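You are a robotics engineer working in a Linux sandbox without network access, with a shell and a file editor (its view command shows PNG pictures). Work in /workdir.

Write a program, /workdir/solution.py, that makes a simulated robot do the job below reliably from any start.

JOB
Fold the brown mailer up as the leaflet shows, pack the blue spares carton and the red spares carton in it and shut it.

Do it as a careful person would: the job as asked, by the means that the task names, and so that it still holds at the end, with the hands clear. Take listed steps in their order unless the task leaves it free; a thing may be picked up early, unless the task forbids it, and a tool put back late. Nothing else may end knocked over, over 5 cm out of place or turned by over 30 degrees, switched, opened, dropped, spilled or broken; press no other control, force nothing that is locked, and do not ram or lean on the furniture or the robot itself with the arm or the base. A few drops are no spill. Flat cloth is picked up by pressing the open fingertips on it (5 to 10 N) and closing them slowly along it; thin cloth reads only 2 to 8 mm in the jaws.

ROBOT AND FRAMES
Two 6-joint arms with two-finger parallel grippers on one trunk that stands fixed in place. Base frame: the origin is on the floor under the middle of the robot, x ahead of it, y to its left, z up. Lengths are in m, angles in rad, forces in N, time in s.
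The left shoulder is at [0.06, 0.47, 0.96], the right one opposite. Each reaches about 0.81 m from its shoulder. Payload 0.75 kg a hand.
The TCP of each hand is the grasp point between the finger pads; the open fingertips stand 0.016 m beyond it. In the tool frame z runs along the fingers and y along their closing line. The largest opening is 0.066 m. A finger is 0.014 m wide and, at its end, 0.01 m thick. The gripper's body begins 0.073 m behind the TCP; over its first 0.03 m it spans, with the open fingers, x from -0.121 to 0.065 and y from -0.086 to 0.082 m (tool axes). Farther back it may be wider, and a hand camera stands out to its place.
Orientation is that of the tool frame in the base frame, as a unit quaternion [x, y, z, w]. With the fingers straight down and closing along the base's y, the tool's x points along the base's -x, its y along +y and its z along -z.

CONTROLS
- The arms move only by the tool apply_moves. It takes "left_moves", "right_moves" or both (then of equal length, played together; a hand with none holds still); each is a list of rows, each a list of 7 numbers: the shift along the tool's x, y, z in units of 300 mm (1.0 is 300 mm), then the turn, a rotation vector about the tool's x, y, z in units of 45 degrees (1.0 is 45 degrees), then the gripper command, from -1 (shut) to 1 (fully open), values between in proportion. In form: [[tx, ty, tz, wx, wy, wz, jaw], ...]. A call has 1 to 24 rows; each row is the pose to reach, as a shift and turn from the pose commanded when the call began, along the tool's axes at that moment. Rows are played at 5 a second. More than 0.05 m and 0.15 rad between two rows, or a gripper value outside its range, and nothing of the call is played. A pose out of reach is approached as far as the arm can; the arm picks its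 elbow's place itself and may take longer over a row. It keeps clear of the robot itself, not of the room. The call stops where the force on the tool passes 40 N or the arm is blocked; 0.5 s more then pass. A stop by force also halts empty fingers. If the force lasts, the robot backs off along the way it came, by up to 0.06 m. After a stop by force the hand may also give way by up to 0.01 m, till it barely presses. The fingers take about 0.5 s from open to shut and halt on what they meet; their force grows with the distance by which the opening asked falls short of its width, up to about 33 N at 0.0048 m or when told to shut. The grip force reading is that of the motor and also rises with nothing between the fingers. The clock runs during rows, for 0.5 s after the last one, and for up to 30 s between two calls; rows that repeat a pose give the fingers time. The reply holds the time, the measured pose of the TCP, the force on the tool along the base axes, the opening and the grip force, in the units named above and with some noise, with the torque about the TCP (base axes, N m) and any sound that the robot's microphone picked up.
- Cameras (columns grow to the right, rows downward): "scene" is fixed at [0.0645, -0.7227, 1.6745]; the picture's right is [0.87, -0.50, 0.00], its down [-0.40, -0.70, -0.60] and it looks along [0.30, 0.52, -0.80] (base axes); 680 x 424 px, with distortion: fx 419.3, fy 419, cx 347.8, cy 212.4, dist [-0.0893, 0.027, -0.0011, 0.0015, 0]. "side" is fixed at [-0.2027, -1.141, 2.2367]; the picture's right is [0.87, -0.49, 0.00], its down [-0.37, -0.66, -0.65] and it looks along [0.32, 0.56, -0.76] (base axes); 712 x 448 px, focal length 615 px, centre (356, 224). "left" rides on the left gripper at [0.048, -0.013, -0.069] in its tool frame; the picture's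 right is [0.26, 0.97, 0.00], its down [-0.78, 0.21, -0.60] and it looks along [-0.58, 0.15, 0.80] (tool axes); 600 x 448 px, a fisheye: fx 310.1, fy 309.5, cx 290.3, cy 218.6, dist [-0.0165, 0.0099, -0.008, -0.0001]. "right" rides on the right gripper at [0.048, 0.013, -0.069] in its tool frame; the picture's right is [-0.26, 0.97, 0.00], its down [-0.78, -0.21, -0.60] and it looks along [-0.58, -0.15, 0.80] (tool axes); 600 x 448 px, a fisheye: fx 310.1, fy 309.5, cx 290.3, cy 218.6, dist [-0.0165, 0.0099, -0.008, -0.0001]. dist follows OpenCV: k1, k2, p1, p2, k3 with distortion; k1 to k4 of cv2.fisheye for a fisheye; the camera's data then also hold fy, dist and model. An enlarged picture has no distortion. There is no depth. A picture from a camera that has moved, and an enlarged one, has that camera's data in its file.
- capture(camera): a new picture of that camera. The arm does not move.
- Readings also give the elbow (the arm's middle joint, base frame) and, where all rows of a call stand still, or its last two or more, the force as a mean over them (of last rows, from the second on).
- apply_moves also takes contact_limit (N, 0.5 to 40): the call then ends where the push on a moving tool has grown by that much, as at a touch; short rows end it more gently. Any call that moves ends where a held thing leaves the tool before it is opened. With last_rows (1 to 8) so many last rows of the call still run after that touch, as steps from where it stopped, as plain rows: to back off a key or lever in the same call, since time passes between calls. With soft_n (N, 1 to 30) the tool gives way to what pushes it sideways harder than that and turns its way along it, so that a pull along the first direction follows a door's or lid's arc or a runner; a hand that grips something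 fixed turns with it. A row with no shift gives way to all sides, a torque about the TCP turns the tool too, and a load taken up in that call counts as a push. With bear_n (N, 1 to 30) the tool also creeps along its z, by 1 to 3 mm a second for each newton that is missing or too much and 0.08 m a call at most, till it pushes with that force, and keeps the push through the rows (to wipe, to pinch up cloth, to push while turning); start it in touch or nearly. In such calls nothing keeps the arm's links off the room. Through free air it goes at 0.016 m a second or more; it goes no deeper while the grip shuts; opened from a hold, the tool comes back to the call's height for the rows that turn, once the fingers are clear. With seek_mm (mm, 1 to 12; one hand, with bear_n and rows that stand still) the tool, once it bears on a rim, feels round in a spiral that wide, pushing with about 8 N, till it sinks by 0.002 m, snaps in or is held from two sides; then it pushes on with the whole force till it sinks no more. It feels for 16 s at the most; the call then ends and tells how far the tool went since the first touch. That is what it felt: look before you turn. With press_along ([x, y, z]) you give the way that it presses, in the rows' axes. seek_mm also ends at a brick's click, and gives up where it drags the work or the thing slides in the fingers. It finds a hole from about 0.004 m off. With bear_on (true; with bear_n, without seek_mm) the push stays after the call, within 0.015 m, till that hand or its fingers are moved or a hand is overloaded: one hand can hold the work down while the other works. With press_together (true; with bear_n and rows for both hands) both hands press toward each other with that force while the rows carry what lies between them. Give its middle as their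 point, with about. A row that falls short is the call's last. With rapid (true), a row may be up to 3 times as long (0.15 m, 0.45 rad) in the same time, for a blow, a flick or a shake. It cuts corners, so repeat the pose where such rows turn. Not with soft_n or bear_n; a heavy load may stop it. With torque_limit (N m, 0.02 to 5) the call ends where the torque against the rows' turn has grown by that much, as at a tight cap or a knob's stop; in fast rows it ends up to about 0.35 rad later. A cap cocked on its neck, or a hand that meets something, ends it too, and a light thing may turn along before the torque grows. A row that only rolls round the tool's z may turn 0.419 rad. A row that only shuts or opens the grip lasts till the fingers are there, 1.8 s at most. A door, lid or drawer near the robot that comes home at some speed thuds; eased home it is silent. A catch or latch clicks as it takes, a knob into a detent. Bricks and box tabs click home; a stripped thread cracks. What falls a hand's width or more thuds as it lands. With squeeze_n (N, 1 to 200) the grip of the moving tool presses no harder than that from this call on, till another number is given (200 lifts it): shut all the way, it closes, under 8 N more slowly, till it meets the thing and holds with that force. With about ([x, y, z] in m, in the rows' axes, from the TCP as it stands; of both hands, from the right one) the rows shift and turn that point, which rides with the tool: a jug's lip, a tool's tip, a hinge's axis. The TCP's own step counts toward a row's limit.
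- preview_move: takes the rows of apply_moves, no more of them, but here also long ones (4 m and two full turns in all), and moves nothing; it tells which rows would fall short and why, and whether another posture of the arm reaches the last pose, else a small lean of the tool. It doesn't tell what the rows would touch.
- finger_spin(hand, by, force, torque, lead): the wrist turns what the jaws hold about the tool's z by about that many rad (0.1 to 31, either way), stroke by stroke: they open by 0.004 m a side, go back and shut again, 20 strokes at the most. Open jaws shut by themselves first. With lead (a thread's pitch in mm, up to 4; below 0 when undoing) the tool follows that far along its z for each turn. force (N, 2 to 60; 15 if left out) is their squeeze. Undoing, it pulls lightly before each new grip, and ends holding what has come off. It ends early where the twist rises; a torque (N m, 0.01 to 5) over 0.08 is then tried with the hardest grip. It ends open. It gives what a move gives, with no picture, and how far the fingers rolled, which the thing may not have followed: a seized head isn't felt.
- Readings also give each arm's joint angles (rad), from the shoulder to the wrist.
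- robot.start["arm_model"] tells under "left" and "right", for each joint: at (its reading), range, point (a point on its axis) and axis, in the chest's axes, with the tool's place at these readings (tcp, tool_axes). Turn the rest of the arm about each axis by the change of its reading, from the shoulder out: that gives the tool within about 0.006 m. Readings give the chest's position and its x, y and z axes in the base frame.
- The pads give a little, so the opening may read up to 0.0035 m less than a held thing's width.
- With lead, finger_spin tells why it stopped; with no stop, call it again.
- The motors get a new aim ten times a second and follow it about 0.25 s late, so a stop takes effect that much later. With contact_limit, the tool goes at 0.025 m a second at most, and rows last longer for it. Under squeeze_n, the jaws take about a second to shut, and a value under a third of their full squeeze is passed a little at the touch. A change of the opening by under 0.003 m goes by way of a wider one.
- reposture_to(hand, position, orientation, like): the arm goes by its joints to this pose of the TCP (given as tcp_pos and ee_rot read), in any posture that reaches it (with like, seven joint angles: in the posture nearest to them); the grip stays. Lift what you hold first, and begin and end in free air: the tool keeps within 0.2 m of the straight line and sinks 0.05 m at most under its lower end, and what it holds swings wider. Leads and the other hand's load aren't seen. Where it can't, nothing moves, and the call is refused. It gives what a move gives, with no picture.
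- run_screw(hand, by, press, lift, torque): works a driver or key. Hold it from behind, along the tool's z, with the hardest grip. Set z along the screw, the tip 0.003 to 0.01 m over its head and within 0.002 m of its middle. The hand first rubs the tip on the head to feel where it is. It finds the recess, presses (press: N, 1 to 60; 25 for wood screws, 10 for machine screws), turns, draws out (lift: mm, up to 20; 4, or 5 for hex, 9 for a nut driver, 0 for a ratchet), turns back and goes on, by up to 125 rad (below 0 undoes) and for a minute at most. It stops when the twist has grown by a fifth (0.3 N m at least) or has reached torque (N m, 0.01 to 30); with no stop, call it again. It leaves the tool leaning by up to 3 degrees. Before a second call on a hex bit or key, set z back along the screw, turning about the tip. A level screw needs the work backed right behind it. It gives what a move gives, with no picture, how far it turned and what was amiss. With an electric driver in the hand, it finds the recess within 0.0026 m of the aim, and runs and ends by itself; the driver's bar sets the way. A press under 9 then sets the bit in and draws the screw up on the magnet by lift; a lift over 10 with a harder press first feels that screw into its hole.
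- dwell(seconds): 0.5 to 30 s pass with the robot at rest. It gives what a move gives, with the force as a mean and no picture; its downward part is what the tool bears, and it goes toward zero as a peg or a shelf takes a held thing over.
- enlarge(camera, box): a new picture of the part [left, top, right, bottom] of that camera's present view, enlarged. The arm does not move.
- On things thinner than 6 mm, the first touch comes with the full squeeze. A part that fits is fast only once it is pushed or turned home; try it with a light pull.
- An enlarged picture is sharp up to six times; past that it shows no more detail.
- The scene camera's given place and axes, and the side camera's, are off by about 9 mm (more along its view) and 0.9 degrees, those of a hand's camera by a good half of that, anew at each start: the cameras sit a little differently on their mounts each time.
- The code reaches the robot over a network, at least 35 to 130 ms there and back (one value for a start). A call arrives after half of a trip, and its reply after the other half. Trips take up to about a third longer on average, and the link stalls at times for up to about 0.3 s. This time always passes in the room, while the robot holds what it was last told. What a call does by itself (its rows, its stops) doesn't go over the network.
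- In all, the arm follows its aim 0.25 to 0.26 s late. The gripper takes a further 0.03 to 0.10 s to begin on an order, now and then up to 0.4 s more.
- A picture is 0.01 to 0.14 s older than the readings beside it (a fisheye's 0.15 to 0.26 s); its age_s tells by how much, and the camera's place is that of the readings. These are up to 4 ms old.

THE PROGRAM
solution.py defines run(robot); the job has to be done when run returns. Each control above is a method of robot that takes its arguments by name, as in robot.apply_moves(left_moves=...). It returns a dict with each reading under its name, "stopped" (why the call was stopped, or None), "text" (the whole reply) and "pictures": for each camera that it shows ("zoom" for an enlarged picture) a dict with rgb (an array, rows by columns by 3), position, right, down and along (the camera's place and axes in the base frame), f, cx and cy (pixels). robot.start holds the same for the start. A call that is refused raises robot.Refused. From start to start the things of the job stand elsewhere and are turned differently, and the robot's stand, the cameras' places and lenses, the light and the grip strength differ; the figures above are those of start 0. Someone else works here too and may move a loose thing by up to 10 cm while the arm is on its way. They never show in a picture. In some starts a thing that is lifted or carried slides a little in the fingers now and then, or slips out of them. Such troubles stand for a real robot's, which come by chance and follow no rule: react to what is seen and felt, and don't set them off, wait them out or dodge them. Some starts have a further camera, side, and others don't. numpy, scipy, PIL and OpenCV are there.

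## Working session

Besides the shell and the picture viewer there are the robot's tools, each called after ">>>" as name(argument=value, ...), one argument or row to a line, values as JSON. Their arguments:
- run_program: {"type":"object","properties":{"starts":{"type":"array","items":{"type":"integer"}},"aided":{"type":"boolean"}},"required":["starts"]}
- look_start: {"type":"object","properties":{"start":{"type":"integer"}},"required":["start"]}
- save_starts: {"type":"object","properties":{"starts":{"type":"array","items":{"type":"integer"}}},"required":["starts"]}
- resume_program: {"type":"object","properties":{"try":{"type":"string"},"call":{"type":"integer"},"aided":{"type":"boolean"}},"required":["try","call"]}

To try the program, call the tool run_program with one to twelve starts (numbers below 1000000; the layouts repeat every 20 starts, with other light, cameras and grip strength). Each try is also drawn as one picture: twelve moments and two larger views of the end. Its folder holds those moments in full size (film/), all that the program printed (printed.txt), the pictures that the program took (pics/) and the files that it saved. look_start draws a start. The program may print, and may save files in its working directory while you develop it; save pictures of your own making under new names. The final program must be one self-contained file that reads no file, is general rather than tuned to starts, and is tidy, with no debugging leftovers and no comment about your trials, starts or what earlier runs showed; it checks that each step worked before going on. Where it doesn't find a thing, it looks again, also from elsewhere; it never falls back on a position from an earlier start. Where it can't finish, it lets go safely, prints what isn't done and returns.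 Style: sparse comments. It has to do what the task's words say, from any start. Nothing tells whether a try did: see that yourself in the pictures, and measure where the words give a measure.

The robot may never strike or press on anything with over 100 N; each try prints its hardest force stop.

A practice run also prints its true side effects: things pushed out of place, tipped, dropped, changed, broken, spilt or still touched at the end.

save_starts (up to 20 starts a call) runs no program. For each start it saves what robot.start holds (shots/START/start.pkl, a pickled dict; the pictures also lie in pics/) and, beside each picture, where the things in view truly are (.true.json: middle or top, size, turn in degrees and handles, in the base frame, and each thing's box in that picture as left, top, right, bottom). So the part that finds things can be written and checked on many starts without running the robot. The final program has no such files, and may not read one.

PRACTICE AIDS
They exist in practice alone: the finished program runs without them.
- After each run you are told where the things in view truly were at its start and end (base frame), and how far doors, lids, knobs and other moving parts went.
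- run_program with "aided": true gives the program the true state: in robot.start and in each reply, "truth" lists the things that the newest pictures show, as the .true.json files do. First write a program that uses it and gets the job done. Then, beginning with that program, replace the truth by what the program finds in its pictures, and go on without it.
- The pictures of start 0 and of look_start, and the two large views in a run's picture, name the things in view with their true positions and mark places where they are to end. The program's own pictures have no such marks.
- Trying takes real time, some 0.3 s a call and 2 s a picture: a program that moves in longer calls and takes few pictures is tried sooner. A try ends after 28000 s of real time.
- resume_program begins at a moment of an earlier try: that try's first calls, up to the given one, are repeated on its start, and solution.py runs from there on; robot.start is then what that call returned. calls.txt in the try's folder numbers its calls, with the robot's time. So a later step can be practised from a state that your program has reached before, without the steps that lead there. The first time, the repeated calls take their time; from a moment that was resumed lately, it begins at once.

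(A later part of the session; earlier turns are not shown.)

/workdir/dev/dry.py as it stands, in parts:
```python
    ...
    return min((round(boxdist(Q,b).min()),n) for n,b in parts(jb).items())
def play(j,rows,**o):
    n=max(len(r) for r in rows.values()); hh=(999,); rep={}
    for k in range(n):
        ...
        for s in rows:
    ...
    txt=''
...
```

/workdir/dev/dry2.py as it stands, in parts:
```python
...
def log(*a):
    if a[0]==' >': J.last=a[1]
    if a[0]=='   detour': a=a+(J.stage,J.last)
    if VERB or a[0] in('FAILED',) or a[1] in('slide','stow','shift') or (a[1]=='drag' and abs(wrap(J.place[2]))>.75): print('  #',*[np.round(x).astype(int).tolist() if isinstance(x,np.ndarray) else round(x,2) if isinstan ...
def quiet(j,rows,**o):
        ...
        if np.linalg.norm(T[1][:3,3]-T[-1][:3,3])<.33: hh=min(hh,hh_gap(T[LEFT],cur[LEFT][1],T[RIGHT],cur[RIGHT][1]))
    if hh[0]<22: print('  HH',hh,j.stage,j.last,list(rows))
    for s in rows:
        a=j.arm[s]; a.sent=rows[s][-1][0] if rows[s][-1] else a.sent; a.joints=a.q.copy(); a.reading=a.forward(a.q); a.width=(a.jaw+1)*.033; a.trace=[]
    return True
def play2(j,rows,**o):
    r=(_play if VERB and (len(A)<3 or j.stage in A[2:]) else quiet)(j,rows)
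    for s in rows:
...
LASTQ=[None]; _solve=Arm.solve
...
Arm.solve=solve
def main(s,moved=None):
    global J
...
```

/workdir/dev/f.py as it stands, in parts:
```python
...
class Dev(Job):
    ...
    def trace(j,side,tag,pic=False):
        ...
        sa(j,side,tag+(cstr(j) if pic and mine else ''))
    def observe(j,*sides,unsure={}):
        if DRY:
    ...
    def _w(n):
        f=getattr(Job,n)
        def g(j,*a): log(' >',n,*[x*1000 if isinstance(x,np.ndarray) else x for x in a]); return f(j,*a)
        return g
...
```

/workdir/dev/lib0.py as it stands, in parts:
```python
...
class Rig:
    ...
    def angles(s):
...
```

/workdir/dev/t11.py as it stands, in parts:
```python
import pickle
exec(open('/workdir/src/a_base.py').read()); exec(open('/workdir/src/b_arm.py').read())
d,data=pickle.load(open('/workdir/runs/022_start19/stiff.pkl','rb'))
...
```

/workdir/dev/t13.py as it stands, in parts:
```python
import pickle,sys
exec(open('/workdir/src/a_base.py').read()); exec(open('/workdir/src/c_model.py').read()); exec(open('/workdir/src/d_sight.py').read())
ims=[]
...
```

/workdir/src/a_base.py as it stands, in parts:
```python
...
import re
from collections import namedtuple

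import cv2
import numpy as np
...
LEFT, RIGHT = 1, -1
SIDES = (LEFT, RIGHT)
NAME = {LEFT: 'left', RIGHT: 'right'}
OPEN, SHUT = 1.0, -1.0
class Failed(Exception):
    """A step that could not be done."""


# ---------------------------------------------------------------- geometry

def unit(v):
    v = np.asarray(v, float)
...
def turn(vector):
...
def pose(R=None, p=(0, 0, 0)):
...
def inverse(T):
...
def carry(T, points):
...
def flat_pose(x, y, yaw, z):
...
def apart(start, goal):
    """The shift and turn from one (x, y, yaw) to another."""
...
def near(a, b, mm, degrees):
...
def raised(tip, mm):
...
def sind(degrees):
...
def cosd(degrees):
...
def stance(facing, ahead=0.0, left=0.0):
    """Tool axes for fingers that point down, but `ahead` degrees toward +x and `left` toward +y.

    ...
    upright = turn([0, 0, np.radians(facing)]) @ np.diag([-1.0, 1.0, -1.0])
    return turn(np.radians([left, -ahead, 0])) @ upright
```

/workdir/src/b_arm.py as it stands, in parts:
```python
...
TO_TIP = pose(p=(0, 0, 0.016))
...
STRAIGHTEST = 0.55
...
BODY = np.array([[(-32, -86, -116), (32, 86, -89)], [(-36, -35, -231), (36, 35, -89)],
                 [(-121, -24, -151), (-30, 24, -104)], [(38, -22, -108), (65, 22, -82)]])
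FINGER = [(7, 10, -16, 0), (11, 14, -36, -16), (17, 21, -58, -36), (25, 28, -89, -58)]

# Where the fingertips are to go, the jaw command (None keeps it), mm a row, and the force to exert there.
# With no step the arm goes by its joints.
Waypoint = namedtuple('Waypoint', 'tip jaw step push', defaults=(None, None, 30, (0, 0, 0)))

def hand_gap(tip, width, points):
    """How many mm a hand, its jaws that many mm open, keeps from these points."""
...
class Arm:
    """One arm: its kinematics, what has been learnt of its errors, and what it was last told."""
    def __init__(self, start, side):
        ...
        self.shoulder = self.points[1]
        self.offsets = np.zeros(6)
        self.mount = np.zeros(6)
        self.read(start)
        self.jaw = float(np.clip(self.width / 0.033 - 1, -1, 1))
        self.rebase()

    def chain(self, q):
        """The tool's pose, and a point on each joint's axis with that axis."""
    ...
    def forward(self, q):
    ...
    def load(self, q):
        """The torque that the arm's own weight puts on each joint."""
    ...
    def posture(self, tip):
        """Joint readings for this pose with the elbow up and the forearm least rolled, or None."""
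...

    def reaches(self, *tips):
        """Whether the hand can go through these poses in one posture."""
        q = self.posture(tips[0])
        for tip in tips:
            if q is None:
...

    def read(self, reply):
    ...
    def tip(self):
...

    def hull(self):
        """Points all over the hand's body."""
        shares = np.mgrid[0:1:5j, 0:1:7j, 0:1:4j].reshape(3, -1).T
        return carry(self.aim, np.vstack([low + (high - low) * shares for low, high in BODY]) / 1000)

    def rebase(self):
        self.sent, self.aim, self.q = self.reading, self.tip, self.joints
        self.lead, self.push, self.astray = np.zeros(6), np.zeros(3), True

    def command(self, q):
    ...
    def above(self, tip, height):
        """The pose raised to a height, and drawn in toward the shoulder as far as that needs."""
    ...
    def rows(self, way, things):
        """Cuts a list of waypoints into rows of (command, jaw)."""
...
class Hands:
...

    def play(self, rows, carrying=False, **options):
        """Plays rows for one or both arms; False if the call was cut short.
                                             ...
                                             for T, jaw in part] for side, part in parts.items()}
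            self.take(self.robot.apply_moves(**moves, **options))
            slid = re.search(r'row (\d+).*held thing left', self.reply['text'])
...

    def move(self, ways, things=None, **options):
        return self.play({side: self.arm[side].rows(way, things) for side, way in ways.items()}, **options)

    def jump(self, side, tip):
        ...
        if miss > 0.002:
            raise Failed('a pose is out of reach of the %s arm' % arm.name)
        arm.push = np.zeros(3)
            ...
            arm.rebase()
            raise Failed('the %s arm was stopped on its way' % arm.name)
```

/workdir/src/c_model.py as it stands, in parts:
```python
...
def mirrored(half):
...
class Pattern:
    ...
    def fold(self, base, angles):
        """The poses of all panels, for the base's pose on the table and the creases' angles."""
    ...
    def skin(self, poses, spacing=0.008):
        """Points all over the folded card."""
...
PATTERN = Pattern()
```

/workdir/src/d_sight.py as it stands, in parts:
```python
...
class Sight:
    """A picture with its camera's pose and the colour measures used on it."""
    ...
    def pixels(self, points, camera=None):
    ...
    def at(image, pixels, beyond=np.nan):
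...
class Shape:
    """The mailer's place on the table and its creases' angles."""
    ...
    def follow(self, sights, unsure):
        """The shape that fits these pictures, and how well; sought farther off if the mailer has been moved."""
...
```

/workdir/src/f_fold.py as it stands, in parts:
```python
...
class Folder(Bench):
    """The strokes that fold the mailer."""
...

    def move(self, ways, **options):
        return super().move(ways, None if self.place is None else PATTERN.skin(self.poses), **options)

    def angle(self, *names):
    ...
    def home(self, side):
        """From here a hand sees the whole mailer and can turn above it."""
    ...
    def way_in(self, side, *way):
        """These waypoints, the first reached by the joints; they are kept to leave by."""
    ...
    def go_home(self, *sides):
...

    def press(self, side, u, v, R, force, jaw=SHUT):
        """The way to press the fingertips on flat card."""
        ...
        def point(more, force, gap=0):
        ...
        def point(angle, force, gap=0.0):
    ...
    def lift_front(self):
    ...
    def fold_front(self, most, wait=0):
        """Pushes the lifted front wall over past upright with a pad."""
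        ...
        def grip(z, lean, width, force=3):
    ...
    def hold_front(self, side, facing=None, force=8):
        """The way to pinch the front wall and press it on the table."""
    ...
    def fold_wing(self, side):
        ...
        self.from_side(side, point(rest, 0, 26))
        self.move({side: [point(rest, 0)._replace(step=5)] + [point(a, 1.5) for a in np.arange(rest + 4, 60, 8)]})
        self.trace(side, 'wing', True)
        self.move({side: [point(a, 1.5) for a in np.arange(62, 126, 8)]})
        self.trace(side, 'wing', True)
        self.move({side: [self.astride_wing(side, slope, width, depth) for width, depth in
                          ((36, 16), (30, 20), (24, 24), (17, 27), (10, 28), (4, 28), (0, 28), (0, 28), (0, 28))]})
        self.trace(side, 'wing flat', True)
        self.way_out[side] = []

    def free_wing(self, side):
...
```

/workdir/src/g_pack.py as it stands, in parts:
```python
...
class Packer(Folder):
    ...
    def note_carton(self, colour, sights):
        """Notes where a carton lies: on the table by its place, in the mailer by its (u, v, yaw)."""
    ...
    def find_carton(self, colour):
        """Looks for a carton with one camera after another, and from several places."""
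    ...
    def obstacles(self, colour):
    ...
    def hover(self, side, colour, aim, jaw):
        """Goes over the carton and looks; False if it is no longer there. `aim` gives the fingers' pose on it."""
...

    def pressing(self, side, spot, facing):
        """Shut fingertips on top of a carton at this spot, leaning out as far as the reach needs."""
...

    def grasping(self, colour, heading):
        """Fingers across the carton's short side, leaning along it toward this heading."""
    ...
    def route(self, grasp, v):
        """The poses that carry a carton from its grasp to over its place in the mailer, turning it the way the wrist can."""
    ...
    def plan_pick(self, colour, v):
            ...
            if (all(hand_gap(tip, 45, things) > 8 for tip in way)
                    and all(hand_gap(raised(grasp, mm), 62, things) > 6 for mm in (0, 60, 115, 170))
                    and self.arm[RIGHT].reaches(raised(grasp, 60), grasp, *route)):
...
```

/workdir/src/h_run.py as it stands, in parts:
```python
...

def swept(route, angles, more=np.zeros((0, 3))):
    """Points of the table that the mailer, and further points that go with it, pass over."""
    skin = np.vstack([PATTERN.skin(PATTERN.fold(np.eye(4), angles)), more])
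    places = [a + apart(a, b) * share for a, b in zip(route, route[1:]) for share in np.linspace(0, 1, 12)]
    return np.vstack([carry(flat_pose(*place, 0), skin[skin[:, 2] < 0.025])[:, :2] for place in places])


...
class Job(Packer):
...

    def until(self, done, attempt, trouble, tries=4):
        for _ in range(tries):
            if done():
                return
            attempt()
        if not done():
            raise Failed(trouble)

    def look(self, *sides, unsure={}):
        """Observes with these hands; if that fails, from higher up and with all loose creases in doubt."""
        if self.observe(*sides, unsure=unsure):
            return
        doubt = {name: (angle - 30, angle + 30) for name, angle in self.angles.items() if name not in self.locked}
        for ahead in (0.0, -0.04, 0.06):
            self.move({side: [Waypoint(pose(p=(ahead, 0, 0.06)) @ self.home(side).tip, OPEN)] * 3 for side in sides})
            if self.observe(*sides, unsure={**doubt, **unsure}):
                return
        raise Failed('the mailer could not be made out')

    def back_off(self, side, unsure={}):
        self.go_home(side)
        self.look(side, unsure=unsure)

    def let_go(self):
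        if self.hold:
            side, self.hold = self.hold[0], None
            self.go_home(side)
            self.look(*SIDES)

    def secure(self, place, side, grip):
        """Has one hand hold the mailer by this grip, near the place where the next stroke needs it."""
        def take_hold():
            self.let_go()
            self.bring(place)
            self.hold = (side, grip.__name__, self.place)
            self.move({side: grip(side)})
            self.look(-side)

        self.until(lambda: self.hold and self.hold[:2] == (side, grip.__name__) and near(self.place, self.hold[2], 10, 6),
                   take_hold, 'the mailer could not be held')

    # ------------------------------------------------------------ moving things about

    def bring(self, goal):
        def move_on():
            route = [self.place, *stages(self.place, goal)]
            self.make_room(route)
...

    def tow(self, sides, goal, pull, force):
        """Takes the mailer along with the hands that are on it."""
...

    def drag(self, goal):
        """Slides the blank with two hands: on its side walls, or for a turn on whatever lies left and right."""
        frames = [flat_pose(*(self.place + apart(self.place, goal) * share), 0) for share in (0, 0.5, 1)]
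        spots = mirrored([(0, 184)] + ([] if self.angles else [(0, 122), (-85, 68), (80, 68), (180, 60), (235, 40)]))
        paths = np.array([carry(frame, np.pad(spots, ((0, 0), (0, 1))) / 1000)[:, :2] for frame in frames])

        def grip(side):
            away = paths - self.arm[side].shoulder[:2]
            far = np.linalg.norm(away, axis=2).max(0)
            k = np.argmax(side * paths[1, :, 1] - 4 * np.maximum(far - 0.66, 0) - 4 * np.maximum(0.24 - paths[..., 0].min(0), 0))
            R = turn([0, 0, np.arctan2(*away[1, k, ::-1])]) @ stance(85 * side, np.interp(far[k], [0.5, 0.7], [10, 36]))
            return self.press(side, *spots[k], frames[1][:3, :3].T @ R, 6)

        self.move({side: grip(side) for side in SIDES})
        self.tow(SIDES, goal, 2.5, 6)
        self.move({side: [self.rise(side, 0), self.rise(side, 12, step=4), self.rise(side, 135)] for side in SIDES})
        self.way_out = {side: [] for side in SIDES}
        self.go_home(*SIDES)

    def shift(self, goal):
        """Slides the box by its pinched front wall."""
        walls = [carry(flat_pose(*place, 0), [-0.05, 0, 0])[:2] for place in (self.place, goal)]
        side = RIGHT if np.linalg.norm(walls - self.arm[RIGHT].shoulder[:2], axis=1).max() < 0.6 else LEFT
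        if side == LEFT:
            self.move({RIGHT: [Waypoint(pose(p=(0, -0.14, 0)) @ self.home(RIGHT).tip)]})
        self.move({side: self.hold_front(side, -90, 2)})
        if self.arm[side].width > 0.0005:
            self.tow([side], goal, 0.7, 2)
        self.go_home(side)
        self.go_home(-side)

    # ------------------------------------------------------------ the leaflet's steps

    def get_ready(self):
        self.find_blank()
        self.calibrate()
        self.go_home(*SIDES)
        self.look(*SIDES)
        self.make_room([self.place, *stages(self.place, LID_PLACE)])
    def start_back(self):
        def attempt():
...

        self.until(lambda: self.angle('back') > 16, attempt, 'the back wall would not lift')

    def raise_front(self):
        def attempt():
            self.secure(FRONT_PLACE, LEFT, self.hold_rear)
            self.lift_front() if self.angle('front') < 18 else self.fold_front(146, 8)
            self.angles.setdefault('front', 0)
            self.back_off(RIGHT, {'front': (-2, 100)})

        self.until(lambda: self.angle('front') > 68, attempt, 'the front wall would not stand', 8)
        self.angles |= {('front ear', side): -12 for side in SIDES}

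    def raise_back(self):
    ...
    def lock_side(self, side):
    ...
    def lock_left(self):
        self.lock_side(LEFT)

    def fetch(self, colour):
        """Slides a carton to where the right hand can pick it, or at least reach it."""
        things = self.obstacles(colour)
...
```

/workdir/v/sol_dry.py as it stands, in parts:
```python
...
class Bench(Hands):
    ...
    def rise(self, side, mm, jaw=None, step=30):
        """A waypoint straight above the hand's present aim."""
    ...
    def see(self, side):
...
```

View /workdir/v/m.png

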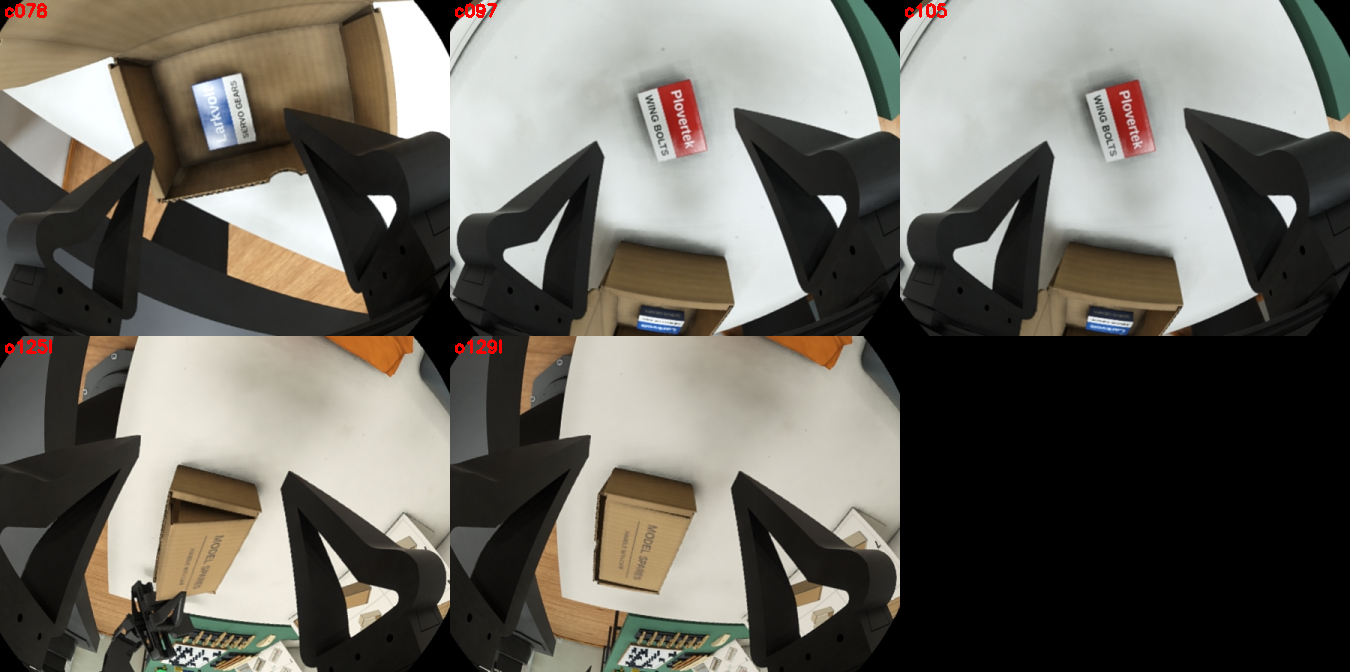

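```bash
cd /workdir; cp -r src src_ctx9a; cat > dev/t30.py <<'E'
import json,glob,pickle,sys,time,numpy as np
exec(''.join(open(f).read() for f in sorted(glob.glob('/workdir/src/[a-e]_*.py'))))
for n in ('o115','o117','o118','o122','o125','o129'):
    S,ang,place,table,T,unsure,locked=pickle.load(open('/workdir/runs/063_start0/%s.pkl'%n,'rb'))
    ss=[]
    for l,p in S: x=Sight(l); x.pose=p; ss.append(x)
    for F,B in ((None,None),(88,None),(88,90.5),(85,90.5)):
        a=dict(ang); lk=set(locked)
        if F: a['front']=F; lk.add('front')
        if B: a['back']=B; lk.add('back')
        sh,share=Shape(place,table,a,lk).follow(ss,unsure); m=T['brownmailer']
        print(n,F,B,'%.2f'%share,np.round((np.array(m['centre'][:2])-sh.place[:2])*1000),{str(k):round(v) for k,v in sh.angles.items() if k not in lk},{k:round(T[k]['now']) for k in('F','B','Lid','T') if k in T})
E
python3 dev/t30.py
```

```text
o115 None None 0.44 [2. 3.] {'back': 84, 'lid': 12, 'tuck': -4, 'front': 91, "('wing', 1)": 0} {'F': 90, 'B': 91, 'Lid': 5}
o115 88 None 0.42 [-0.  3.] {'back': 85, 'lid': 5, 'tuck': -4, "('wing', 1)": 0} {'F': 90, 'B': 91, 'Lid': 5}
o115 88 90.5 0.61 [-2.  4.] {'lid': 6, 'tuck': -3, "('wing', 1)": 98} {'F': 90, 'B': 91, 'Lid': 5}
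o115 85 90.5 0.56 [-3.  4.] {'lid': 6, 'tuck': -3, "('wing', 1)": 97} {'F': 90, 'B': 91, 'Lid': 5}
o117 None None 0.60 [2. 4.] {'back': 87, 'lid': 9, 'tuck': 2, 'front': 95, "('wing', 1)": 100} {'Lid': 5, 'T': 0}
o117 88 None 0.68 [-4.  3.] {'back': 92, 'lid': 4, 'tuck': 2, "('wing', 1)": 100} {'Lid': 5, 'T': 0}
o117 88 90.5 0.69 [-3.  3.] {'lid': 6, 'tuck': 0, "('wing', 1)": 100} {'Lid': 5, 'T': 0}
o117 85 90.5 0.59 [-4.  3.] {'lid': 7, 'tuck': -1, "('wing', 1)": 100} {'Lid': 5, 'T': 0}
o118 None None 0.63 [-4.  2.] {'back': 87, 'lid': 12, 'tuck': -3, 'front': 98, "('wing', 1)": 100} {'F': 89, 'B': 91, 'Lid': 5}
o118 88 None 0.70 [-5.  2.] {'back': 87, 'lid': 12, 'tuck': -4, "('wing', 1)": 100} {'F': 89, 'B': 91, 'Lid': 5}
o118 88 90.5 0.65 [-5.  2.] {'lid': 6, 'tuck': 0, "('wing', 1)": 99} {'F': 89, 'B': 91, 'Lid': 5}
o118 85 90.5 0.63 [-5.  2.] {'lid': 7, 'tuck': -1, "('wing', 1)": 100} {'F': 89, 'B': 91, 'Lid': 5}
o122 None None 0.68 [-2.  5.] {'back': 90, 'lid': 37, 'tuck': 4, 'front': 103, "('wing', 1)": 101, "('wing', -1)": 172} {'F': 89, 'B': 91, 'Lid': 36, 'T': 0}
o122 88 None 0.82 [-4.  5.] {'back': 92, 'lid': 36, 'tuck': 1, "('wing', 1)": 103, "('wing', -1)": 172} {'F': 89, 'B': 91, 'Lid': 36, 'T': 0}
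o122 88 90.5 0.78 [-2.  5.] {'lid': 37, 'tuck': 2, "('wing', 1)": 103, "('wing', -1)": 172} {'F': 89, 'B': 91, 'Lid': 36, 'T': 0}
o122 85 90.5 0.70 [-3.  5.] {'lid': 37, 'tuck': 2, "('wing', 1)": 102, "('wing', -1)": 172} {'F': 89, 'B': 91, 'Lid': 36, 'T': 0}
o125 None None 0.78 [-2.  4.] {'back': 91, 'lid': 66, 'tuck': 101, 'front': 104, "('wing', 1)": 100, "('wing', -1)": 173} {'F': 89, 'B': 91, 'Lid': 66, 'T': 104}
o125 88 None 0.80 [-3.  5.] {'back': 92, 'lid': 66, 'tuck': 100, "('wing', 1)": 100, "('wing', -1)": 173} {'F': 89, 'B': 91, 'Lid': 66, 'T': 104}
o125 88 90.5 0.65 [-2.  4.] {'lid': 67, 'tuck': 100, "('wing', 1)": 101, "('wing', -1)": 173} {'F': 89, 'B': 91, 'Lid': 66, 'T': 104}
o125 85 90.5 0.57 [-2.  4.] {'lid': 67, 'tuck': 100, "('wing', 1)": 101, "('wing', -1)": 173} {'F': 89, 'B': 91, 'Lid': 66, 'T': 104}
o129 None None 0.66 [-2.  3.] {'back': 91, 'lid': 83, 'tuck': 86, 'front': 102, "('wing', 1)": 101, "('wing', -1)": 101} {}
o129 88 None 0.63 [-2.  3.] {'back': 90, 'lid': 83, 'tuck': 90, "('wing', 1)": 101, "('wing', -1)": 101} {}
o129 88 90.5 0.74 [-2.  3.] {'lid': 82, 'tuck': 80, "('wing', 1)": 100, "('wing', -1)": 101} {}
o129 85 90.5 0.80 [-2.  3.] {'lid': 82, 'tuck': 80, "('wing', 1)": 100, "('wing', -1)": 101} {}
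```

```bash
cd /workdir; python3 - <<'E'
import re
def sub(f,a,b,n=1):
    s=open('src/'+f).read(); assert s.count(a)>=1,(f,a); 
    if n==1: assert s.count(a)==1,(f,a,s.count(a))
    open('src/'+f,'w').write(s.replace(a,b))
sub('a_base.py','''    """A step that could not be done."""
''','''    """A step that could not be done."""


class Stopped(Failed):
    """A move that could not be made, or was cut short; the step may be tried again."""
''')
sub('a_base.py','''    return turn(np.radians([left, -ahead, 0])) @ upright
''','''    return turn(np.radians([left, -ahead, 0])) @ upright


def on_top(point, R):
    """The pose of shut fingertips whose lower edge rests on a point."""
    return pose(R, point + 0.007 * np.tanh(6 * R[2, 0]) * R[:, 0])
''')
sub('b_arm.py','''(25, 28, -89, -58)]
''','''(25, 28, -89, -58)]
HULL = np.vstack([low + (high - low) * np.mgrid[0:1:5j, 0:1:7j, 0:1:4j].reshape(3, -1).T for low, high in BODY]) / 1000
# The robot's own bench lies behind and below these.
BENCH_FRONT, BENCH_TOP = 0.19, 0.85
''')
sub('b_arm.py','''        self.offsets = np.zeros(6)
''','''        self.wrist = carry(inverse(self.tool @ TO_TIP), self.points[4])
        self.span = np.linalg.norm(self.chain(np.r_[self.at[:2], STRAIGHTEST, self.at[3:]])[1][4] - self.shoulder)
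        self.offsets = np.zeros(6)
''')
sub('b_arm.py','''    def reaches(self, *tips):
        """Whether the hand can go through these poses in one posture."""
        q = self.posture(tips[0])
''','''    def has_room(self, tip):
        """Whether a pose is within the arm's length and clear of the robot's bench."""
        body = carry(tip, HULL)
        return (np.linalg.norm(carry(tip, self.wrist) - self.shoulder) < self.span
                and not np.any((body[:, 0] < BENCH_FRONT) & (body[:, 2] < BENCH_TOP)))

    def reaches(self, *tips):
        """Whether the hand can go through these poses in one posture."""
        q = self.posture(tips[0]) if all(map(self.has_room, tips)) else None
''')
sub('b_arm.py','''    def hull(self):
        """Points all over the hand's body."""
        shares = np.mgrid[0:1:5j, 0:1:7j, 0:1:4j].reshape(3, -1).T
        return carry(self.aim, np.vstack([low + (high - low) * shares for low, high in BODY]) / 1000)

    def rebase(self):
        self.sent, self.aim, self.q = self.reading, self.tip, self.joints
        self.lead, self.push, self.astray = np.zeros(6), np.zeros(3), True
''','''    def forget_plan(self):
        self.aim, self.q, self.lead, self.push = self.tip, self.joints, np.zeros(6), np.zeros(3)

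    def rebase(self):
        self.forget_plan()
        self.sent, self.astray = self.reading, True
''')
sub('b_arm.py','''            self.rebase()
            raise Failed('a pose is out of reach of the %s arm' % self.name)
        path''','''            raise Stopped('a pose is out of reach of the %s arm' % self.name)
        path''')
sub('b_arm.py','''                    self.rebase()
                    raise Failed('a pose is out of reach of the %s arm' % self.name)
''','''                    raise Stopped('a pose is out of reach of the %s arm' % self.name)
''')
sub('b_arm.py','''        return self.play({side: self.arm[side].rows(way, things) for side, way in ways.items()}, **options)
''','''        played = self.play({side: self.arm[side].rows(way, things) for side, way in ways.items()}, carrying)
        if not played and not carrying:
            raise Stopped('a move was cut short')
        return played
''')
sub('b_arm.py','def move(self, ways, things=None, **options):','def move(self, ways, carrying=False, things=None):')
sub('b_arm.py','def play(self, rows, carrying=False, **options):','def play(self, rows, carrying):')
sub('b_arm.py','apply_moves(**moves, **options)','apply_moves(**moves)')
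sub('b_arm.py',"raise Failed('a pose is out of reach of the %s arm' % arm.name)","raise Stopped('a pose is out of reach of the %s arm' % arm.name)")
sub('b_arm.py',"raise Failed('the %s arm was stopped","raise Stopped('the %s arm was stopped")
sub('f_fold.py','''    def move(self, ways, **options):
        return super().move(ways, None if self.place is None else PATTERN.skin(self.poses), **options)
''','''    def move(self, ways, carrying=False):
        return super().move(ways, carrying, None if self.place is None else PATTERN.skin(self.poses))
''')
sub('f_fold.py','''    def press(self, side, u, v, R, force, jaw=SHUT):''','''    def pad_stances(self, side, point):
        """Tool axes that bring the shut pads themselves to bear, the handiest for this point first."""
        heading = np.degrees(np.arctan2(*(point - self.arm[side].shoulder)[1::-1]))
        choices = [(abs(lean) / 12 + abs(facing - heading * np.clip(lean / 30, 0, 1)) / 60, facing, lean)
                   for facing in heading + np.arange(-150, 151, 15) for lean in range(-20, 51, 10)]
        return [turn([0, 0, np.radians(facing)]) @ stance(0, lean) for _, facing, lean in sorted(choices)]

    def pressable(self, side, path, things, stances):
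        """Those stances in which the pads can be pressed along a path; each point comes with things to keep clear of."""
        arm = self.arm[side]
        for R in stances:
            tips = [(on_top(point, R), points) for point, points in zip(path, things)]
            tips = [(raised(tips[0][0], mm), things[0]) for mm in (110, 55)] + tips + [(raised(tips[-1][0], mm), things[-1]) for mm in (55, 110)]
            if (all(arm.has_room(tip) and hand_gap(tip, 0, points) > 12 for tip, points in tips)
                    and arm.reaches(*(tip for tip, _ in tips))):
                yield R

    def press_along(self, paths, stances, pull, force):
        """Sets the pads down at the start of each hand's path, slides them along it and lifts them off."""
        tips = {side: [on_top(point, stances[side]) for point in path] for side, path in paths.items()}
        self.move({side: [Waypoint(raised(way[0], 10), SHUT, 20), Waypoint(way[0], step=4)] + [Waypoint(push=-force * Z)] * 2
                   for side, way in tips.items()})
        self.move({side: [Waypoint(B, push=pull * unit((B - A)[:3, 3] + 1e-9) - force * Z) for A, B in zip(way, way[1:])]
                   + [Waypoint(push=-force * Z)] for side, way in tips.items()})
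        self.trace(RIGHT if RIGHT in paths else LEFT, 'slid', True)
        self.way_out |= {side: [Waypoint(raised(way[-1], 110))] for side, way in tips.items()}
        self.move({side: [self.rise(side, 0), self.rise(side, 12, step=4), self.rise(side, 55)] for side in paths})

    def press(self, side, u, v, R, force, jaw=SHUT):''')

s=open('src/g_pack.py').read()
a=s.index('    def pressing(self'); b=s.index('    def grasping(')
s=s[:a]+'''    def free_spots(self, start):
        """Places on the table for a carton, the nearest first; toward the table's edge only those seen to be bare."""
        spots = np.mgrid[0.28:0.645:0.012, -0.2:0.31:0.012].reshape(2, -1).T
        ring = np.pad(spots, ((0, 0), (0, 1)), constant_values=self.table)[:, None] + 0.045 * np.array(
            [[cosd(a), sind(a), 0] for a in range(0, 360, 30)])
        bare = np.max([sight.at(sight.bare, sight.pixels(ring), 0) for sight in self.sights] + [np.zeros(ring.shape[:2])], 0)
        spots = spots[(spots[:, 1] >= min(start[1], -0.11)) | (bare.min(1) > 0.5)]
        return spots[np.argsort(np.linalg.norm(spots - start, axis=1))]

    def top_of(self, place):
        return np.r_[place[:2], self.table + 0.018]

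    def plan_slide(self, colour, wanted):
        """The hand, its stance and the nearest wanted spot to which it can slide the carton; or None."""
        start, things = self.cartons[colour][:2], self.obstacles(colour)
        low = cKDTree(things[things[:, 2] < self.table + 0.025, :2])
        spots = self.free_spots(start)
        spots = spots[wanted(spots) & (low.query(spots)[0] > 0.045)]
        spots = spots[low.query(np.linspace(start, spots, 40))[0].min(0, initial=1) > min(0.042, low.query(start)[0] - 0.002)]
        for side in sorted(SIDES, key=lambda side: np.linalg.norm(start - self.arm[side].shoulder[:2])):
            other = carry(self.arm[-side].aim, HULL * 1.15)
            around, top = [np.vstack([things[things[:, 2] > self.table + 0.01], other])] * 4, self.top_of(start)
            stances = list(islice(self.pressable(side, [top], around, self.pad_stances(side, top)), 30))
            for spot in spots[:40]:
                path = np.linspace(top, self.top_of(spot), 4)
                for R in self.pressable(side, path, around, stances + self.pad_stances(side, path[-1]) * bool(stances)):
                    return side, R, spot
        return None

    def slide(self, colour, side, R, spot):
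        if not self.hover(side, colour, lambda: on_top(self.top_of(self.cartons[colour]), R), SHUT):
            return
        start = self.cartons[colour][:2]
        path = np.linspace(self.top_of(start), self.top_of(spot), int(np.linalg.norm(spot - start) / 0.012) + 2)
        self.press_along({side: path}, {side: R}, 2, 5)
        self.cartons[colour] = np.r_[spot, self.cartons[colour][2]]
        self.move({side: [self.rise(side, 15, OPEN)] * 4})
        seen = self.note_carton(colour, [self.see(side)])
        self.go_home(side)
        if not seen:
            self.find_carton(colour)

'''+s[b:]
open('src/g_pack.py','w').write(s)
sub('a_base.py','from collections import namedtuple\n','from collections import namedtuple\nfrom itertools import islice\n')
E
grep -n "hover" -A16 src/g_pack.py | head -30
```

```text
57:    def hover(self, side, colour, aim, jaw):
58-        """Goes over the carton and looks; False if it is no longer there. `aim` gives the fingers' pose on it."""
59-        self.move({side: self.way_in(side, Waypoint(raised(aim(), 170), OPEN)) + [Waypoint(raised(aim(), 60))] * 3})
60-        for _ in range(2):
61-            before = self.cartons[colour]
62-            if not self.note_carton(colour, [self.see(side)]) or colour not in self.cartons:
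63-                break
64-            shift = apart(before, self.cartons[colour]) * [1, 1, 0]
65-            if np.linalg.norm(shift) > 0.035 or abs(np.sin(self.cartons[colour][2] - before[2])) > 0.3:
66-                self.go_home(side)
67-                return False
68-            self.move({side: [Waypoint(raised(aim(), 40), jaw)] * 3})
69-            if np.linalg.norm(shift) < 0.012:
70-                return True
71-        self.go_home(side)
72-        self.find_carton(colour)
73-        return False
--
105:        if not self.hover(side, colour, lambda: on_top(self.top_of(self.cartons[colour]), R), SHUT):
106-            return
107-        start = self.cartons[colour][:2]
108-        path = np.linspace(self.top_of(start), self.top_of(spot), int(np.linalg.norm(spot - start) / 0.012) + 2)
109-        self.press_along({side: path}, {side: R}, 2, 5)
110-        self.cartons[colour] = np.r_[spot, self.cartons[colour][2]]
111-        self.move({side: [self.rise(side, 15, OPEN)] * 4})
112-        seen = self.note_carton(colour, [self.see(side)])
113-        self.go_home(side)
114-        if not seen:
115-            self.find_carton(colour)
116-
```

```bash
cd /workdir; cat > dev/ed.py <<'E'
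def sub(f,a,b,n=1):
    s=open('/workdir/src/'+f).read(); assert s.count(a)>=1,(f,a)
    if n==1: assert s.count(a)==1,(f,a,s.count(a))
    open('/workdir/src/'+f,'w').write(s.replace(a,b))
def cut(f,a,b,new):
    s=open('/workdir/src/'+f).read(); i=s.index(a); k=s.index(b,i) if b else len(s)
    open('/workdir/src/'+f,'w').write(s[:i]+new+s[k:])
E
python3 - <<'E'
exec(open('/workdir/dev/ed.py').read())
sub('a_base.py','from itertools import islice\n','')
cut('f_fold.py','    def pad_stances(','    def press_along(','''    def pad_stance(self, side, path, things, width=0):
        """The handiest tool axes for pressing along a path, clear of the things given for each of its points; or None.

        The tool leans only along its x, so that the pads bear and not the fingers' smooth backs.
        """
        arm = self.arm[side]
        heading = np.degrees(np.arctan2(*max((path - arm.shoulder)[:, 1::-1], key=np.linalg.norm)))
        choices = [(abs(lean) / 12 + abs(facing - heading * np.clip(lean / 30, 0, 1)) / 60, facing, lean)
                   for facing in heading + np.arange(-150, 151, 15) for lean in range(-20, 51, 10)]
        stops = [(0, 110), (0, 55), *((k, 0) for k in range(len(path))), (-1, 55), (-1, 110)]
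        for _, facing, lean in sorted(choices):
            R = turn([0, 0, np.radians(facing)]) @ stance(0, lean)
            tips = [raised(on_top(path[k], R), mm) for k, mm in stops]
            if (all(arm.has_room(tip) and hand_gap(tip, width * (mm > 0), things[k]) > 12 for tip, (k, mm) in zip(tips, stops))
                    and arm.reaches(*tips)):
                return R
        return None

''')
cut('g_pack.py','''        for side in sorted(SIDES, key=lambda side: np.linalg.norm(start''','    def slide(','''        for side in sorted(SIDES, key=lambda side: np.linalg.norm(start - self.arm[side].shoulder[:2])):
            around = [np.vstack([things[things[:, 2] > self.table + 0.01], carry(self.arm[-side].aim, HULL * 1.15)])] * 4
            stance_to = lambda spot: self.pad_stance(side, np.linspace(self.top_of(start), self.top_of(spot), 4), around, 66)
            if stance_to(start) is not None:
                for spot in spots[np.linalg.norm(spots - self.arm[side].shoulder[:2], axis=1) < 0.72][:60:2]:
                    R = stance_to(spot)
                    if R is not None:
                        return side, R, spot
        return None

''')
sub('g_pack.py','Waypoint(raised(aim(), 170), OPEN))','Waypoint(raised(aim(), 110), OPEN))')
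sub('g_pack.py','for mm in (0, 60, 115, 170))','for mm in (0, 55, 110))')
cut('h_run.py','    def tow(','    # ------------------------------------------------------------ the leaflet','''    def drag(self, goal):
        """Slides the blank with two hands: on its side walls, or for a turn on whatever lies left and right."""
        frames = places_between(self.place, goal, self.table)
        spots = mirrored([(0, 184)] + ([] if self.angles else [(0, 122), (-85, 68), (80, 68), (180, 60), (235, 40)]))
        tracks = np.stack([carry(frame, np.pad(spots, ((0, 0), (0, 1)), constant_values=3.5) / 1000) for frame in frames], 1)
        some, skin = np.linspace(0, len(frames) - 1, 3).astype(int), PATTERN.skin(PATTERN.fold(np.eye(4), self.angles))
        things = [carry(frames[k], np.vstack([skin[skin[:, 2] > 0.01], Z])) for k in some]
        paths, stances = {}, {}
        for side in (RIGHT, LEFT):
            for path in sorted(tracks, key=lambda track: -side * track[:, 1].mean())[:len(tracks) // 2]:
                paths[side], stances[side] = path, self.pad_stance(side, path[some], things)
                if stances[side] is not None:
                    break
            else:
                raise Failed('the mailer lies out of reach')
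            things = [np.vstack([points, carry(on_top(path[k], stances[side]), HULL * 1.15)]) for points, k in zip(things, some)]
        self.move({side: self.way_in(side, Waypoint(raised(on_top(paths[side][0], stances[side]), 110), SHUT)) for side in SIDES})
        self.press_along(paths, stances, 2.2, 6)
        self.place = self.place + apart(self.place, goal)
        self.go_home(*SIDES)

    def shift(self, goal):
        """Slides the box by its pinched front wall."""
        walls = [carry(flat_pose(*place, 0), [-0.05, 0, 0])[:2] for place in (self.place, goal)]
        side = RIGHT if np.linalg.norm(walls - self.arm[RIGHT].shoulder[:2], axis=1).max() < 0.6 else LEFT
        if side == LEFT:
            self.move({RIGHT: [Waypoint(pose(p=(0, -0.14, 0)) @ self.home(RIGHT).tip)]})
        self.move({side: self.hold_front(side, -90, 2)})
        if self.arm[side].width > 0.0005:
            moves = [frame @ inverse(self.base) for frame in places_between(self.place, goal, self.table)]
            tips = [T @ self.arm[side].aim for T in moves]
            self.move({side: [Waypoint(B, push=0.7 * unit((B - A)[:3, 3] + 1e-9) - 2 * Z) for A, B in zip(tips, tips[1:])]})
            self.way_out[side] = [point._replace(tip=moves[-1] @ point.tip) for point in self.way_out[side]]
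            self.place = self.place + apart(self.place, goal)
        self.go_home(side)
        self.go_home(-side)

''')
sub('h_run.py','''def swept(route''','''def places_between(start, goal, z):
    change = apart(start, goal)
    return [flat_pose(*(start + change * share), z) for share in np.linspace(0, 1, int(np.linalg.norm(change * [1, 1, 0.2]) / 0.012) + 3)]


def swept(route''')
sub('h_run.py','''    places = [a + apart(a, b) * share for a, b in zip(route, route[1:]) for share in np.linspace(0, 1, 12)]
    return np.vstack([carry(flat_pose(*place, 0), skin[skin[:, 2] < 0.025])[:, :2] for place in places])
''','''    return np.vstack([carry(frame, skin[skin[:, 2] < 0.025])[:, :2] for a, b in zip(route, route[1:]) for frame in places_between(a, b, 0)])
''')
cut('h_run.py','    def until(','    # ------------------------------------------------------------ moving','''    def until(self, done, attempt, trouble, tries=4):
        for _ in range(tries):
            if done():
                return
            try:
                attempt()
            except Stopped as why:
                self.trace(LEFT, 'STOPPED %s' % why, True)
                self.stand_clear()
                self.look(*SIDES, doubtful=True)
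        if not done():
            raise Failed(trouble)

    def stand_clear(self):
        """Lets go of whatever is held or pressed, and takes the hands up and home."""
        self.hold, self.way_out = None, {side: [] for side in SIDES}
        for side in SIDES:
            self.arm[side].forget_plan()
        for side in sorted(SIDES, key=lambda side: -self.arm[side].tip[2, 3]):
            arm = self.arm[side]
            ease = [Waypoint(jaw=min((arm.width + 0.012) / 0.033 - 1, OPEN))] * 4
            for way in (ease, [Waypoint(arm.above(arm.aim, self.table + 0.14), step=15)]):
                with suppress(Stopped):
                    self.move({side: way})
                arm.forget_plan()
            self.go_home(side)

    def look(self, *sides, unsure={}, doubtful=False):
        """Observes with these hands; if that fails, with all loose creases in doubt and from other places."""
        if not doubtful and self.observe(*sides, unsure=unsure):
            return
        doubt = {name: (angle - 30, angle + 30) for name, angle in self.angles.items() if name not in self.locked}
        for shift in ((0, 0, 0), (0, 0.03, 0.06), (0.06, 0.04, 0.03), (0, 0.08, 0.1)):
            self.move({side: [Waypoint(pose(p=np.multiply(shift, [1, side, 1])) @ self.home(side).tip, OPEN, None), Waypoint()] for side in sides})
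            if self.observe(*sides, unsure={**doubt, **unsure}):
                return
        raise Failed('the mailer could not be made out')

    def back_off(self, side, unsure={}):
        self.go_home(side)
        self.look(side, unsure=unsure)

    def let_go(self):
        if self.hold:
            side, self.hold = self.hold[0], None
            self.go_home(side)
            self.look(*SIDES)

    def secure(self, place, side, grip):
        """Has one hand hold the mailer by this grip, near the place where the next stroke needs it."""
        def holds():
            return (self.hold and self.hold[:2] == (side, grip.__name__)
                    and near(self.place, self.hold[2], 10, 6) and near(self.place, place, 22, 8))

        def take_hold():
            handing_over = self.hold and self.hold[0] == -side and grip == self.hold_side and near(self.place, place, 22, 8)
            if not handing_over:
                self.let_go()
                self.bring(place)
            self.hold = (side, grip.__name__, self.place)
            self.move({side: grip(side)})
            if handing_over:
                self.go_home(-side)
            self.look(-side)

        self.until(holds, take_hold, 'the mailer could not be held')

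''')
sub('h_run.py','''        def move_on():
            route''','''        """Slides the mailer to a place; each further try is content with a little less."""
        misses = []

        def move_on():
            route''')
sub('h_run.py','''                self.look(*SIDES)

        self.until(lambda: near(self.place, goal, 16, 6), move_on, 'the mailer could not be moved', 7)''','''                self.look(*SIDES)
                misses.extend(route[1:] if len(route) == 2 else [])

        self.until(lambda: near(self.place, goal, 8 + 2 * len(misses), 3 + len(misses) / 2), move_on, 'the mailer could not be moved', 9)''')
sub('a_base.py','from collections import namedtuple\n','from collections import namedtuple\nfrom contextlib import suppress\n')
sub('h_run.py','''            self.lift_front() if self.angle('front') < 18 else self.fold_front(146, 8)
            self.angles.setdefault('front', 0)
''','''            if self.angle('front') < 18:
                self.lift_front()
            else:
                self.fold_front(146, 8)
                self.angles |= {('front ear', side): -14 for side in SIDES}
            self.angles.setdefault('front', 0)
''')
sub('h_run.py','''        self.angles |= {('front ear', side): -12 for side in SIDES}
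''','')
sub('h_run.py',"self.angle('back') > 16","self.angle('back') > 19")
sub('h_run.py','''        self.lock_side(LEFT)
''','''        self.lock_side(LEFT)
        self.angles['front'] = 88
        self.locked.add('front')
''')
sub('f_fold.py','''        self.trace(side, 'wing flat', True)
''','''        self.trace(side, 'wing flat', True)
        self.angles.update(back=90.5, lid=slope - 90.5)
''')
sub('f_fold.py','''        self.move({side: [point(rest, 0)._replace(step=5)] + [point(a, 1.5) for a in np.arange(rest + 4, 60, 8)]})
        self.trace(side, 'wing', True)
        self.move({side: [point(a, 1.5) for a in np.arange(62, 126, 8)]})
''','''        self.move({side: [point(rest, 0)._replace(step=5)] + [point(a, 1.5) for a in np.r_[rest + 4:118:8, 118]]})
''')
E
sed -i 's/def observe(j,\*sides,unsure={}):/def observe(j,*sides,unsure={}):/' dev/f.py
sed -i 's/^def play(j,rows,\*\*o):/def play(j,rows,*aa,**o):/' dev/dry.py; sed -i 's/^def play2(j,rows,\*\*o):/def play2(j,rows,*aa,**o):/' dev/dry2.py
python3 - <<'E'
s=open('/workdir/dev/dry2.py').read()
s=s.replace("    if hh[0]<22:","""    for s in rows:
        for q,_ in j.arm[s].trace[::2]:
            P=carry(j.arm[s].forward(q+j.arm[s].offsets)@TO_TIP,HULL); m=np.min(P[P[:,2]<.843,0],initial=1)
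            if m<.183: print('  BENCH',NAME[s],round(m,3),j.stage,j.last); break
    if hh[0]<22:""")
s=s.replace("    if a[0]=='   detour'","    if 'STOPPED' in str(a[:2]): print(a)\n    if a[0]=='   detour'")
s=s.replace("def main(s,","""def _tr(j,side,tag,pic=False):
    if 'STOPPED' in tag: print('  STOPPED',j.stage,j.last,LASTQ[0]); raise Failed(tag)
Dev.trace=_tr
_ps=Folder.pad_stance
def pad_stance(j,side,path,*a):
    R=_ps(j,side,path,*a)
    if R is not None and len(path)==3 and 'p' in A: print('     pad',NAME[side],path[[0,-1],:2].round(2).tolist(),'facing %d lean %d'%(np.degrees(np.arctan2(-R[1,0],-R[0,0])),np.degrees(np.arcsin(-R[2,0]))))
    return R
Folder.pad_stance=pad_stance
def main(s,""")
s=s.replace("(len(A)<3 or","(len(A)<3 or")
s=s.replace("round(x,2) if isinstance(x,float) else x for x in a])","round(x,2) if isinstance(x,float) else x for x in a if np.ndim(x)<2])")
open('/workdir/dev/dry2.py','w').write(s)
s=open('/workdir/dev/f.py').read()
s=s.replace("*[x*1000 if isinstance(x,np.ndarray) else x for x in a])","*[(x*1000 if x.ndim==1 else 'f%d/l%d'%(np.degrees(np.arctan2(-x[1,0],-x[0,0])),np.degrees(np.arcsin(-x[2,0])))) if isinstance(x,np.ndarray) else x for x in a])")
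open('/workdir/dev/f.py','w').write(s)
E
dev/mk.sh all; time python3 dev/dry2.py 0,6,8 p
```

```text
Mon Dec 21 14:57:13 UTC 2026
start 0 [0.39 0.15 0.35] [ 0.54 -0.16  1.55] [ 0.56 -0.    2.76]
     pad right [[0.46, -0.02], [0.42, -0.04]] facing 18 lean 10
     pad left [[0.33, 0.32], [0.29, 0.31]] facing 1 lean 0
     pad right [[0.42, -0.04], [0.45, -0.05]] facing 2 lean 0
     pad left [[0.29, 0.31], [0.32, 0.3]] facing -3 lean 0
  HH (16, 'rail') raise_front lift_front [-1]
  HH (16, 'rail') raise_front lift_front [-1]
  HH (16, 'rail') raise_front lift_front [-1]
  HH (16, 'rail') raise_front lift_front [-1]
  HH (16, 'rail') raise_front lift_front [-1]
     pad right [[0.45, -0.05], [0.37, -0.12]] facing 17 lean 0
     pad left [[0.32, 0.3], [0.37, 0.24]] facing 8 lean 10
  HH (20, 'rail') lock_right roll_side [1]
  HH (20, 'rail') lock_left roll_side [-1]
  #  > shift [350, 70, 785]
  #  > stow blue 1.55 32
  #  > slide red -1 f72/l39 [436, -104]
  #  > stow red 5.9 -32.0
  #  > shift [375, 60, 140]
  HH (21, 'f10') shut tuck_in [1, -1]
  HH (17, 'f10') shut tuck_in [1, -1]
  HH (17, 'f10') shut tuck_in [1]
start 6 [0.43 0.15 2.53] [ 0.38 -0.14  1.19] [ 0.56 -0.12 -2.36]
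  #  > drag [425, 87, 1581]
     pad right [[0.46, 0.05], [0.36, 0.0]] facing 52 lean 29
     pad left [[0.26, 0.32], [0.46, 0.32]] facing -5 lean 0
  #  > drag [394, 103, 631]
     pad right [[0.49, 0.0], [0.37, -0.0]] facing 32 lean 20
     pad left [[0.38, 0.32], [0.56, 0.27]] facing -6 lean 0
     pad right [[0.5, -0.05], [0.42, -0.04]] facing 28 lean 10
     pad left [[0.29, 0.25], [0.29, 0.31]] facing 0 lean 0
     pad right [[0.42, -0.04], [0.45, -0.05]] facing 2 lean 0
     pad left [[0.29, 0.31], [0.32, 0.3]] facing -3 lean 0
  HH (16, 'rail') raise_front lift_front [-1]
  HH (16, 'rail') raise_front lift_front [-1]
  HH (16, 'rail') raise_front lift_front [-1]
  HH (16, 'rail') raise_front lift_front [-1]
  HH (16, 'rail') raise_front lift_front [-1]
     pad right [[0.45, -0.05], [0.37, -0.12]] facing 17 lean 0
     pad left [[0.32, 0.3], [0.37, 0.24]] facing 8 lean 10
  HH (20, 'rail') lock_right roll_side [1]
  HH (20, 'rail') lock_left roll_side [-1]
  #  > shift [350, 70, 785]
  #  > stow blue 1.19 32
  #  > stow red 0.79 -32.0
  #  > shift [375, 60, 140]
  HH (21, 'f10') shut tuck_in [1, -1]
  HH (17, 'f10') shut tuck_in [1, -1]
  HH (17, 'f10') shut tuck_in [1]
start 8 [ 0.35  0.13 -0.49] [0.65 0.11 2.83] [ 0.64 -0.07  1.36]
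     pad right [[0.26, -0.03], [0.42, -0.04]] facing 5 lean 0
     pad left [[0.43, 0.29], [0.29, 0.31]] facing 4 lean 0
     pad right [[0.42, -0.04], [0.45, -0.05]] facing 2 lean 0
     pad left [[0.29, 0.31], [0.32, 0.3]] facing -3 lean 0
  HH (16, 'rail') raise_front lift_front [-1]
  HH (16, 'rail') raise_front lift_front [-1]
  HH (16, 'rail') raise_front lift_front [-1]
  HH (16, 'rail') raise_front lift_front [-1]
  HH (16, 'rail') raise_front lift_front [-1]
  #  > slide blue 1 f-54/l50 [616, 16]
  HH (20, 'rail') turn_in_ears slide [1]
     pad right [[0.45, -0.05], [0.37, -0.12]] facing 17 lean 0
     pad left [[0.32, 0.3], [0.37, 0.24]] facing 8 lean 10
  HH (20, 'rail') lock_right roll_side [1]
  HH (20, 'rail') lock_left roll_side [-1]
  #  > shift [350, 70, 785]
  #  > slide red -1 f34/l39 [436, -104]
  #  > stow red 1.36 32
  FAILED pack stow a carton is out of reach [('pack', 1828)] ('right', [0.619, 0.02, 0.763], [37, 68, 39, 33, 26, -43], np.float64(0.0285))
real	1m27.571s
user	1m27.593s
sys	0m0.137s
```

```bash
cd /workdir; cat > dev/t31.py <<'E'
import pickle
exec(''.join(open(f).read() for f in sorted(__import__('glob').glob('/workdir/src/[a-y]_*.py'))))
st=pickle.load(open('/workdir/shots/8/start.pkl','rb')); a=Arm(st,RIGHT)
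print(a.wrist,a.span,a.shoulder,np.degrees(a.limits).round())
for lean in (0,10,20,30,40,45,50,55,60):
    o=[]
    for z in (0,55,110):
        r=[d for d in np.arange(.5,.85,.005) if a.reaches(raised(on_top(np.array([.06+d*cosd(45),-.47+d*sind(45),.758]),turn([0,0,np.pi/4])@stance(0,lean)),z))]
        o.append((round(r[0],3),round(r[-1],3),len(r)) if r else None)
    T=on_top(np.array([0,0,.018]),stance(0,lean)); print(lean,[tuple(map(float,x)) if x else x for x in o],carry(T,HULL)[:,2].min().round(3))
E
python3 dev/t31.py
```

```text
[-4.80569327e-05 -2.81164676e-05 -2.15772588e-01] 0.5963236095792233 [ 0.06   -0.47    0.9602] [[-175.  175.]
 [-104.   70.]
 [   2.  178.]
 [-175.  175.]
 [-105.  126.]
 [-175.  175.]]
0 [(0.5, 0.59, 19.0), (0.5, 0.59, 19.0), (0.5, 0.58, 17.0)] 0.1
10 [(0.5, 0.625, 26.0), (0.5, 0.62, 25.0), (0.5, 0.61, 23.0)] 0.088
20 [(0.5, 0.66, 33.0), (0.5, 0.655, 32.0), (0.5, 0.65, 31.0)] 0.075
30 [(0.5, 0.69, 39.0), (0.5, 0.695, 40.0), (0.5, 0.685, 38.0)] 0.06
40 [(0.56, 0.72, 33.0), (0.5, 0.725, 46.0), (0.5, 0.72, 45.0)] 0.044
45 [(0.62, 0.73, 23.0), (0.57, 0.74, 35.0), (0.5, 0.735, 48.0)] 0.035
50 [(0.665, 0.735, 15.0), (0.635, 0.755, 25.0), (0.575, 0.75, 36.0)] 0.026
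55 [(0.71, 0.74, 7.0), (0.685, 0.76, 16.0), (0.645, 0.765, 25.0)] 0.018
60 [(0.745, 0.745, 1.0), (0.73, 0.77, 9.0), (0.7, 0.775, 16.0)] 0.009
```

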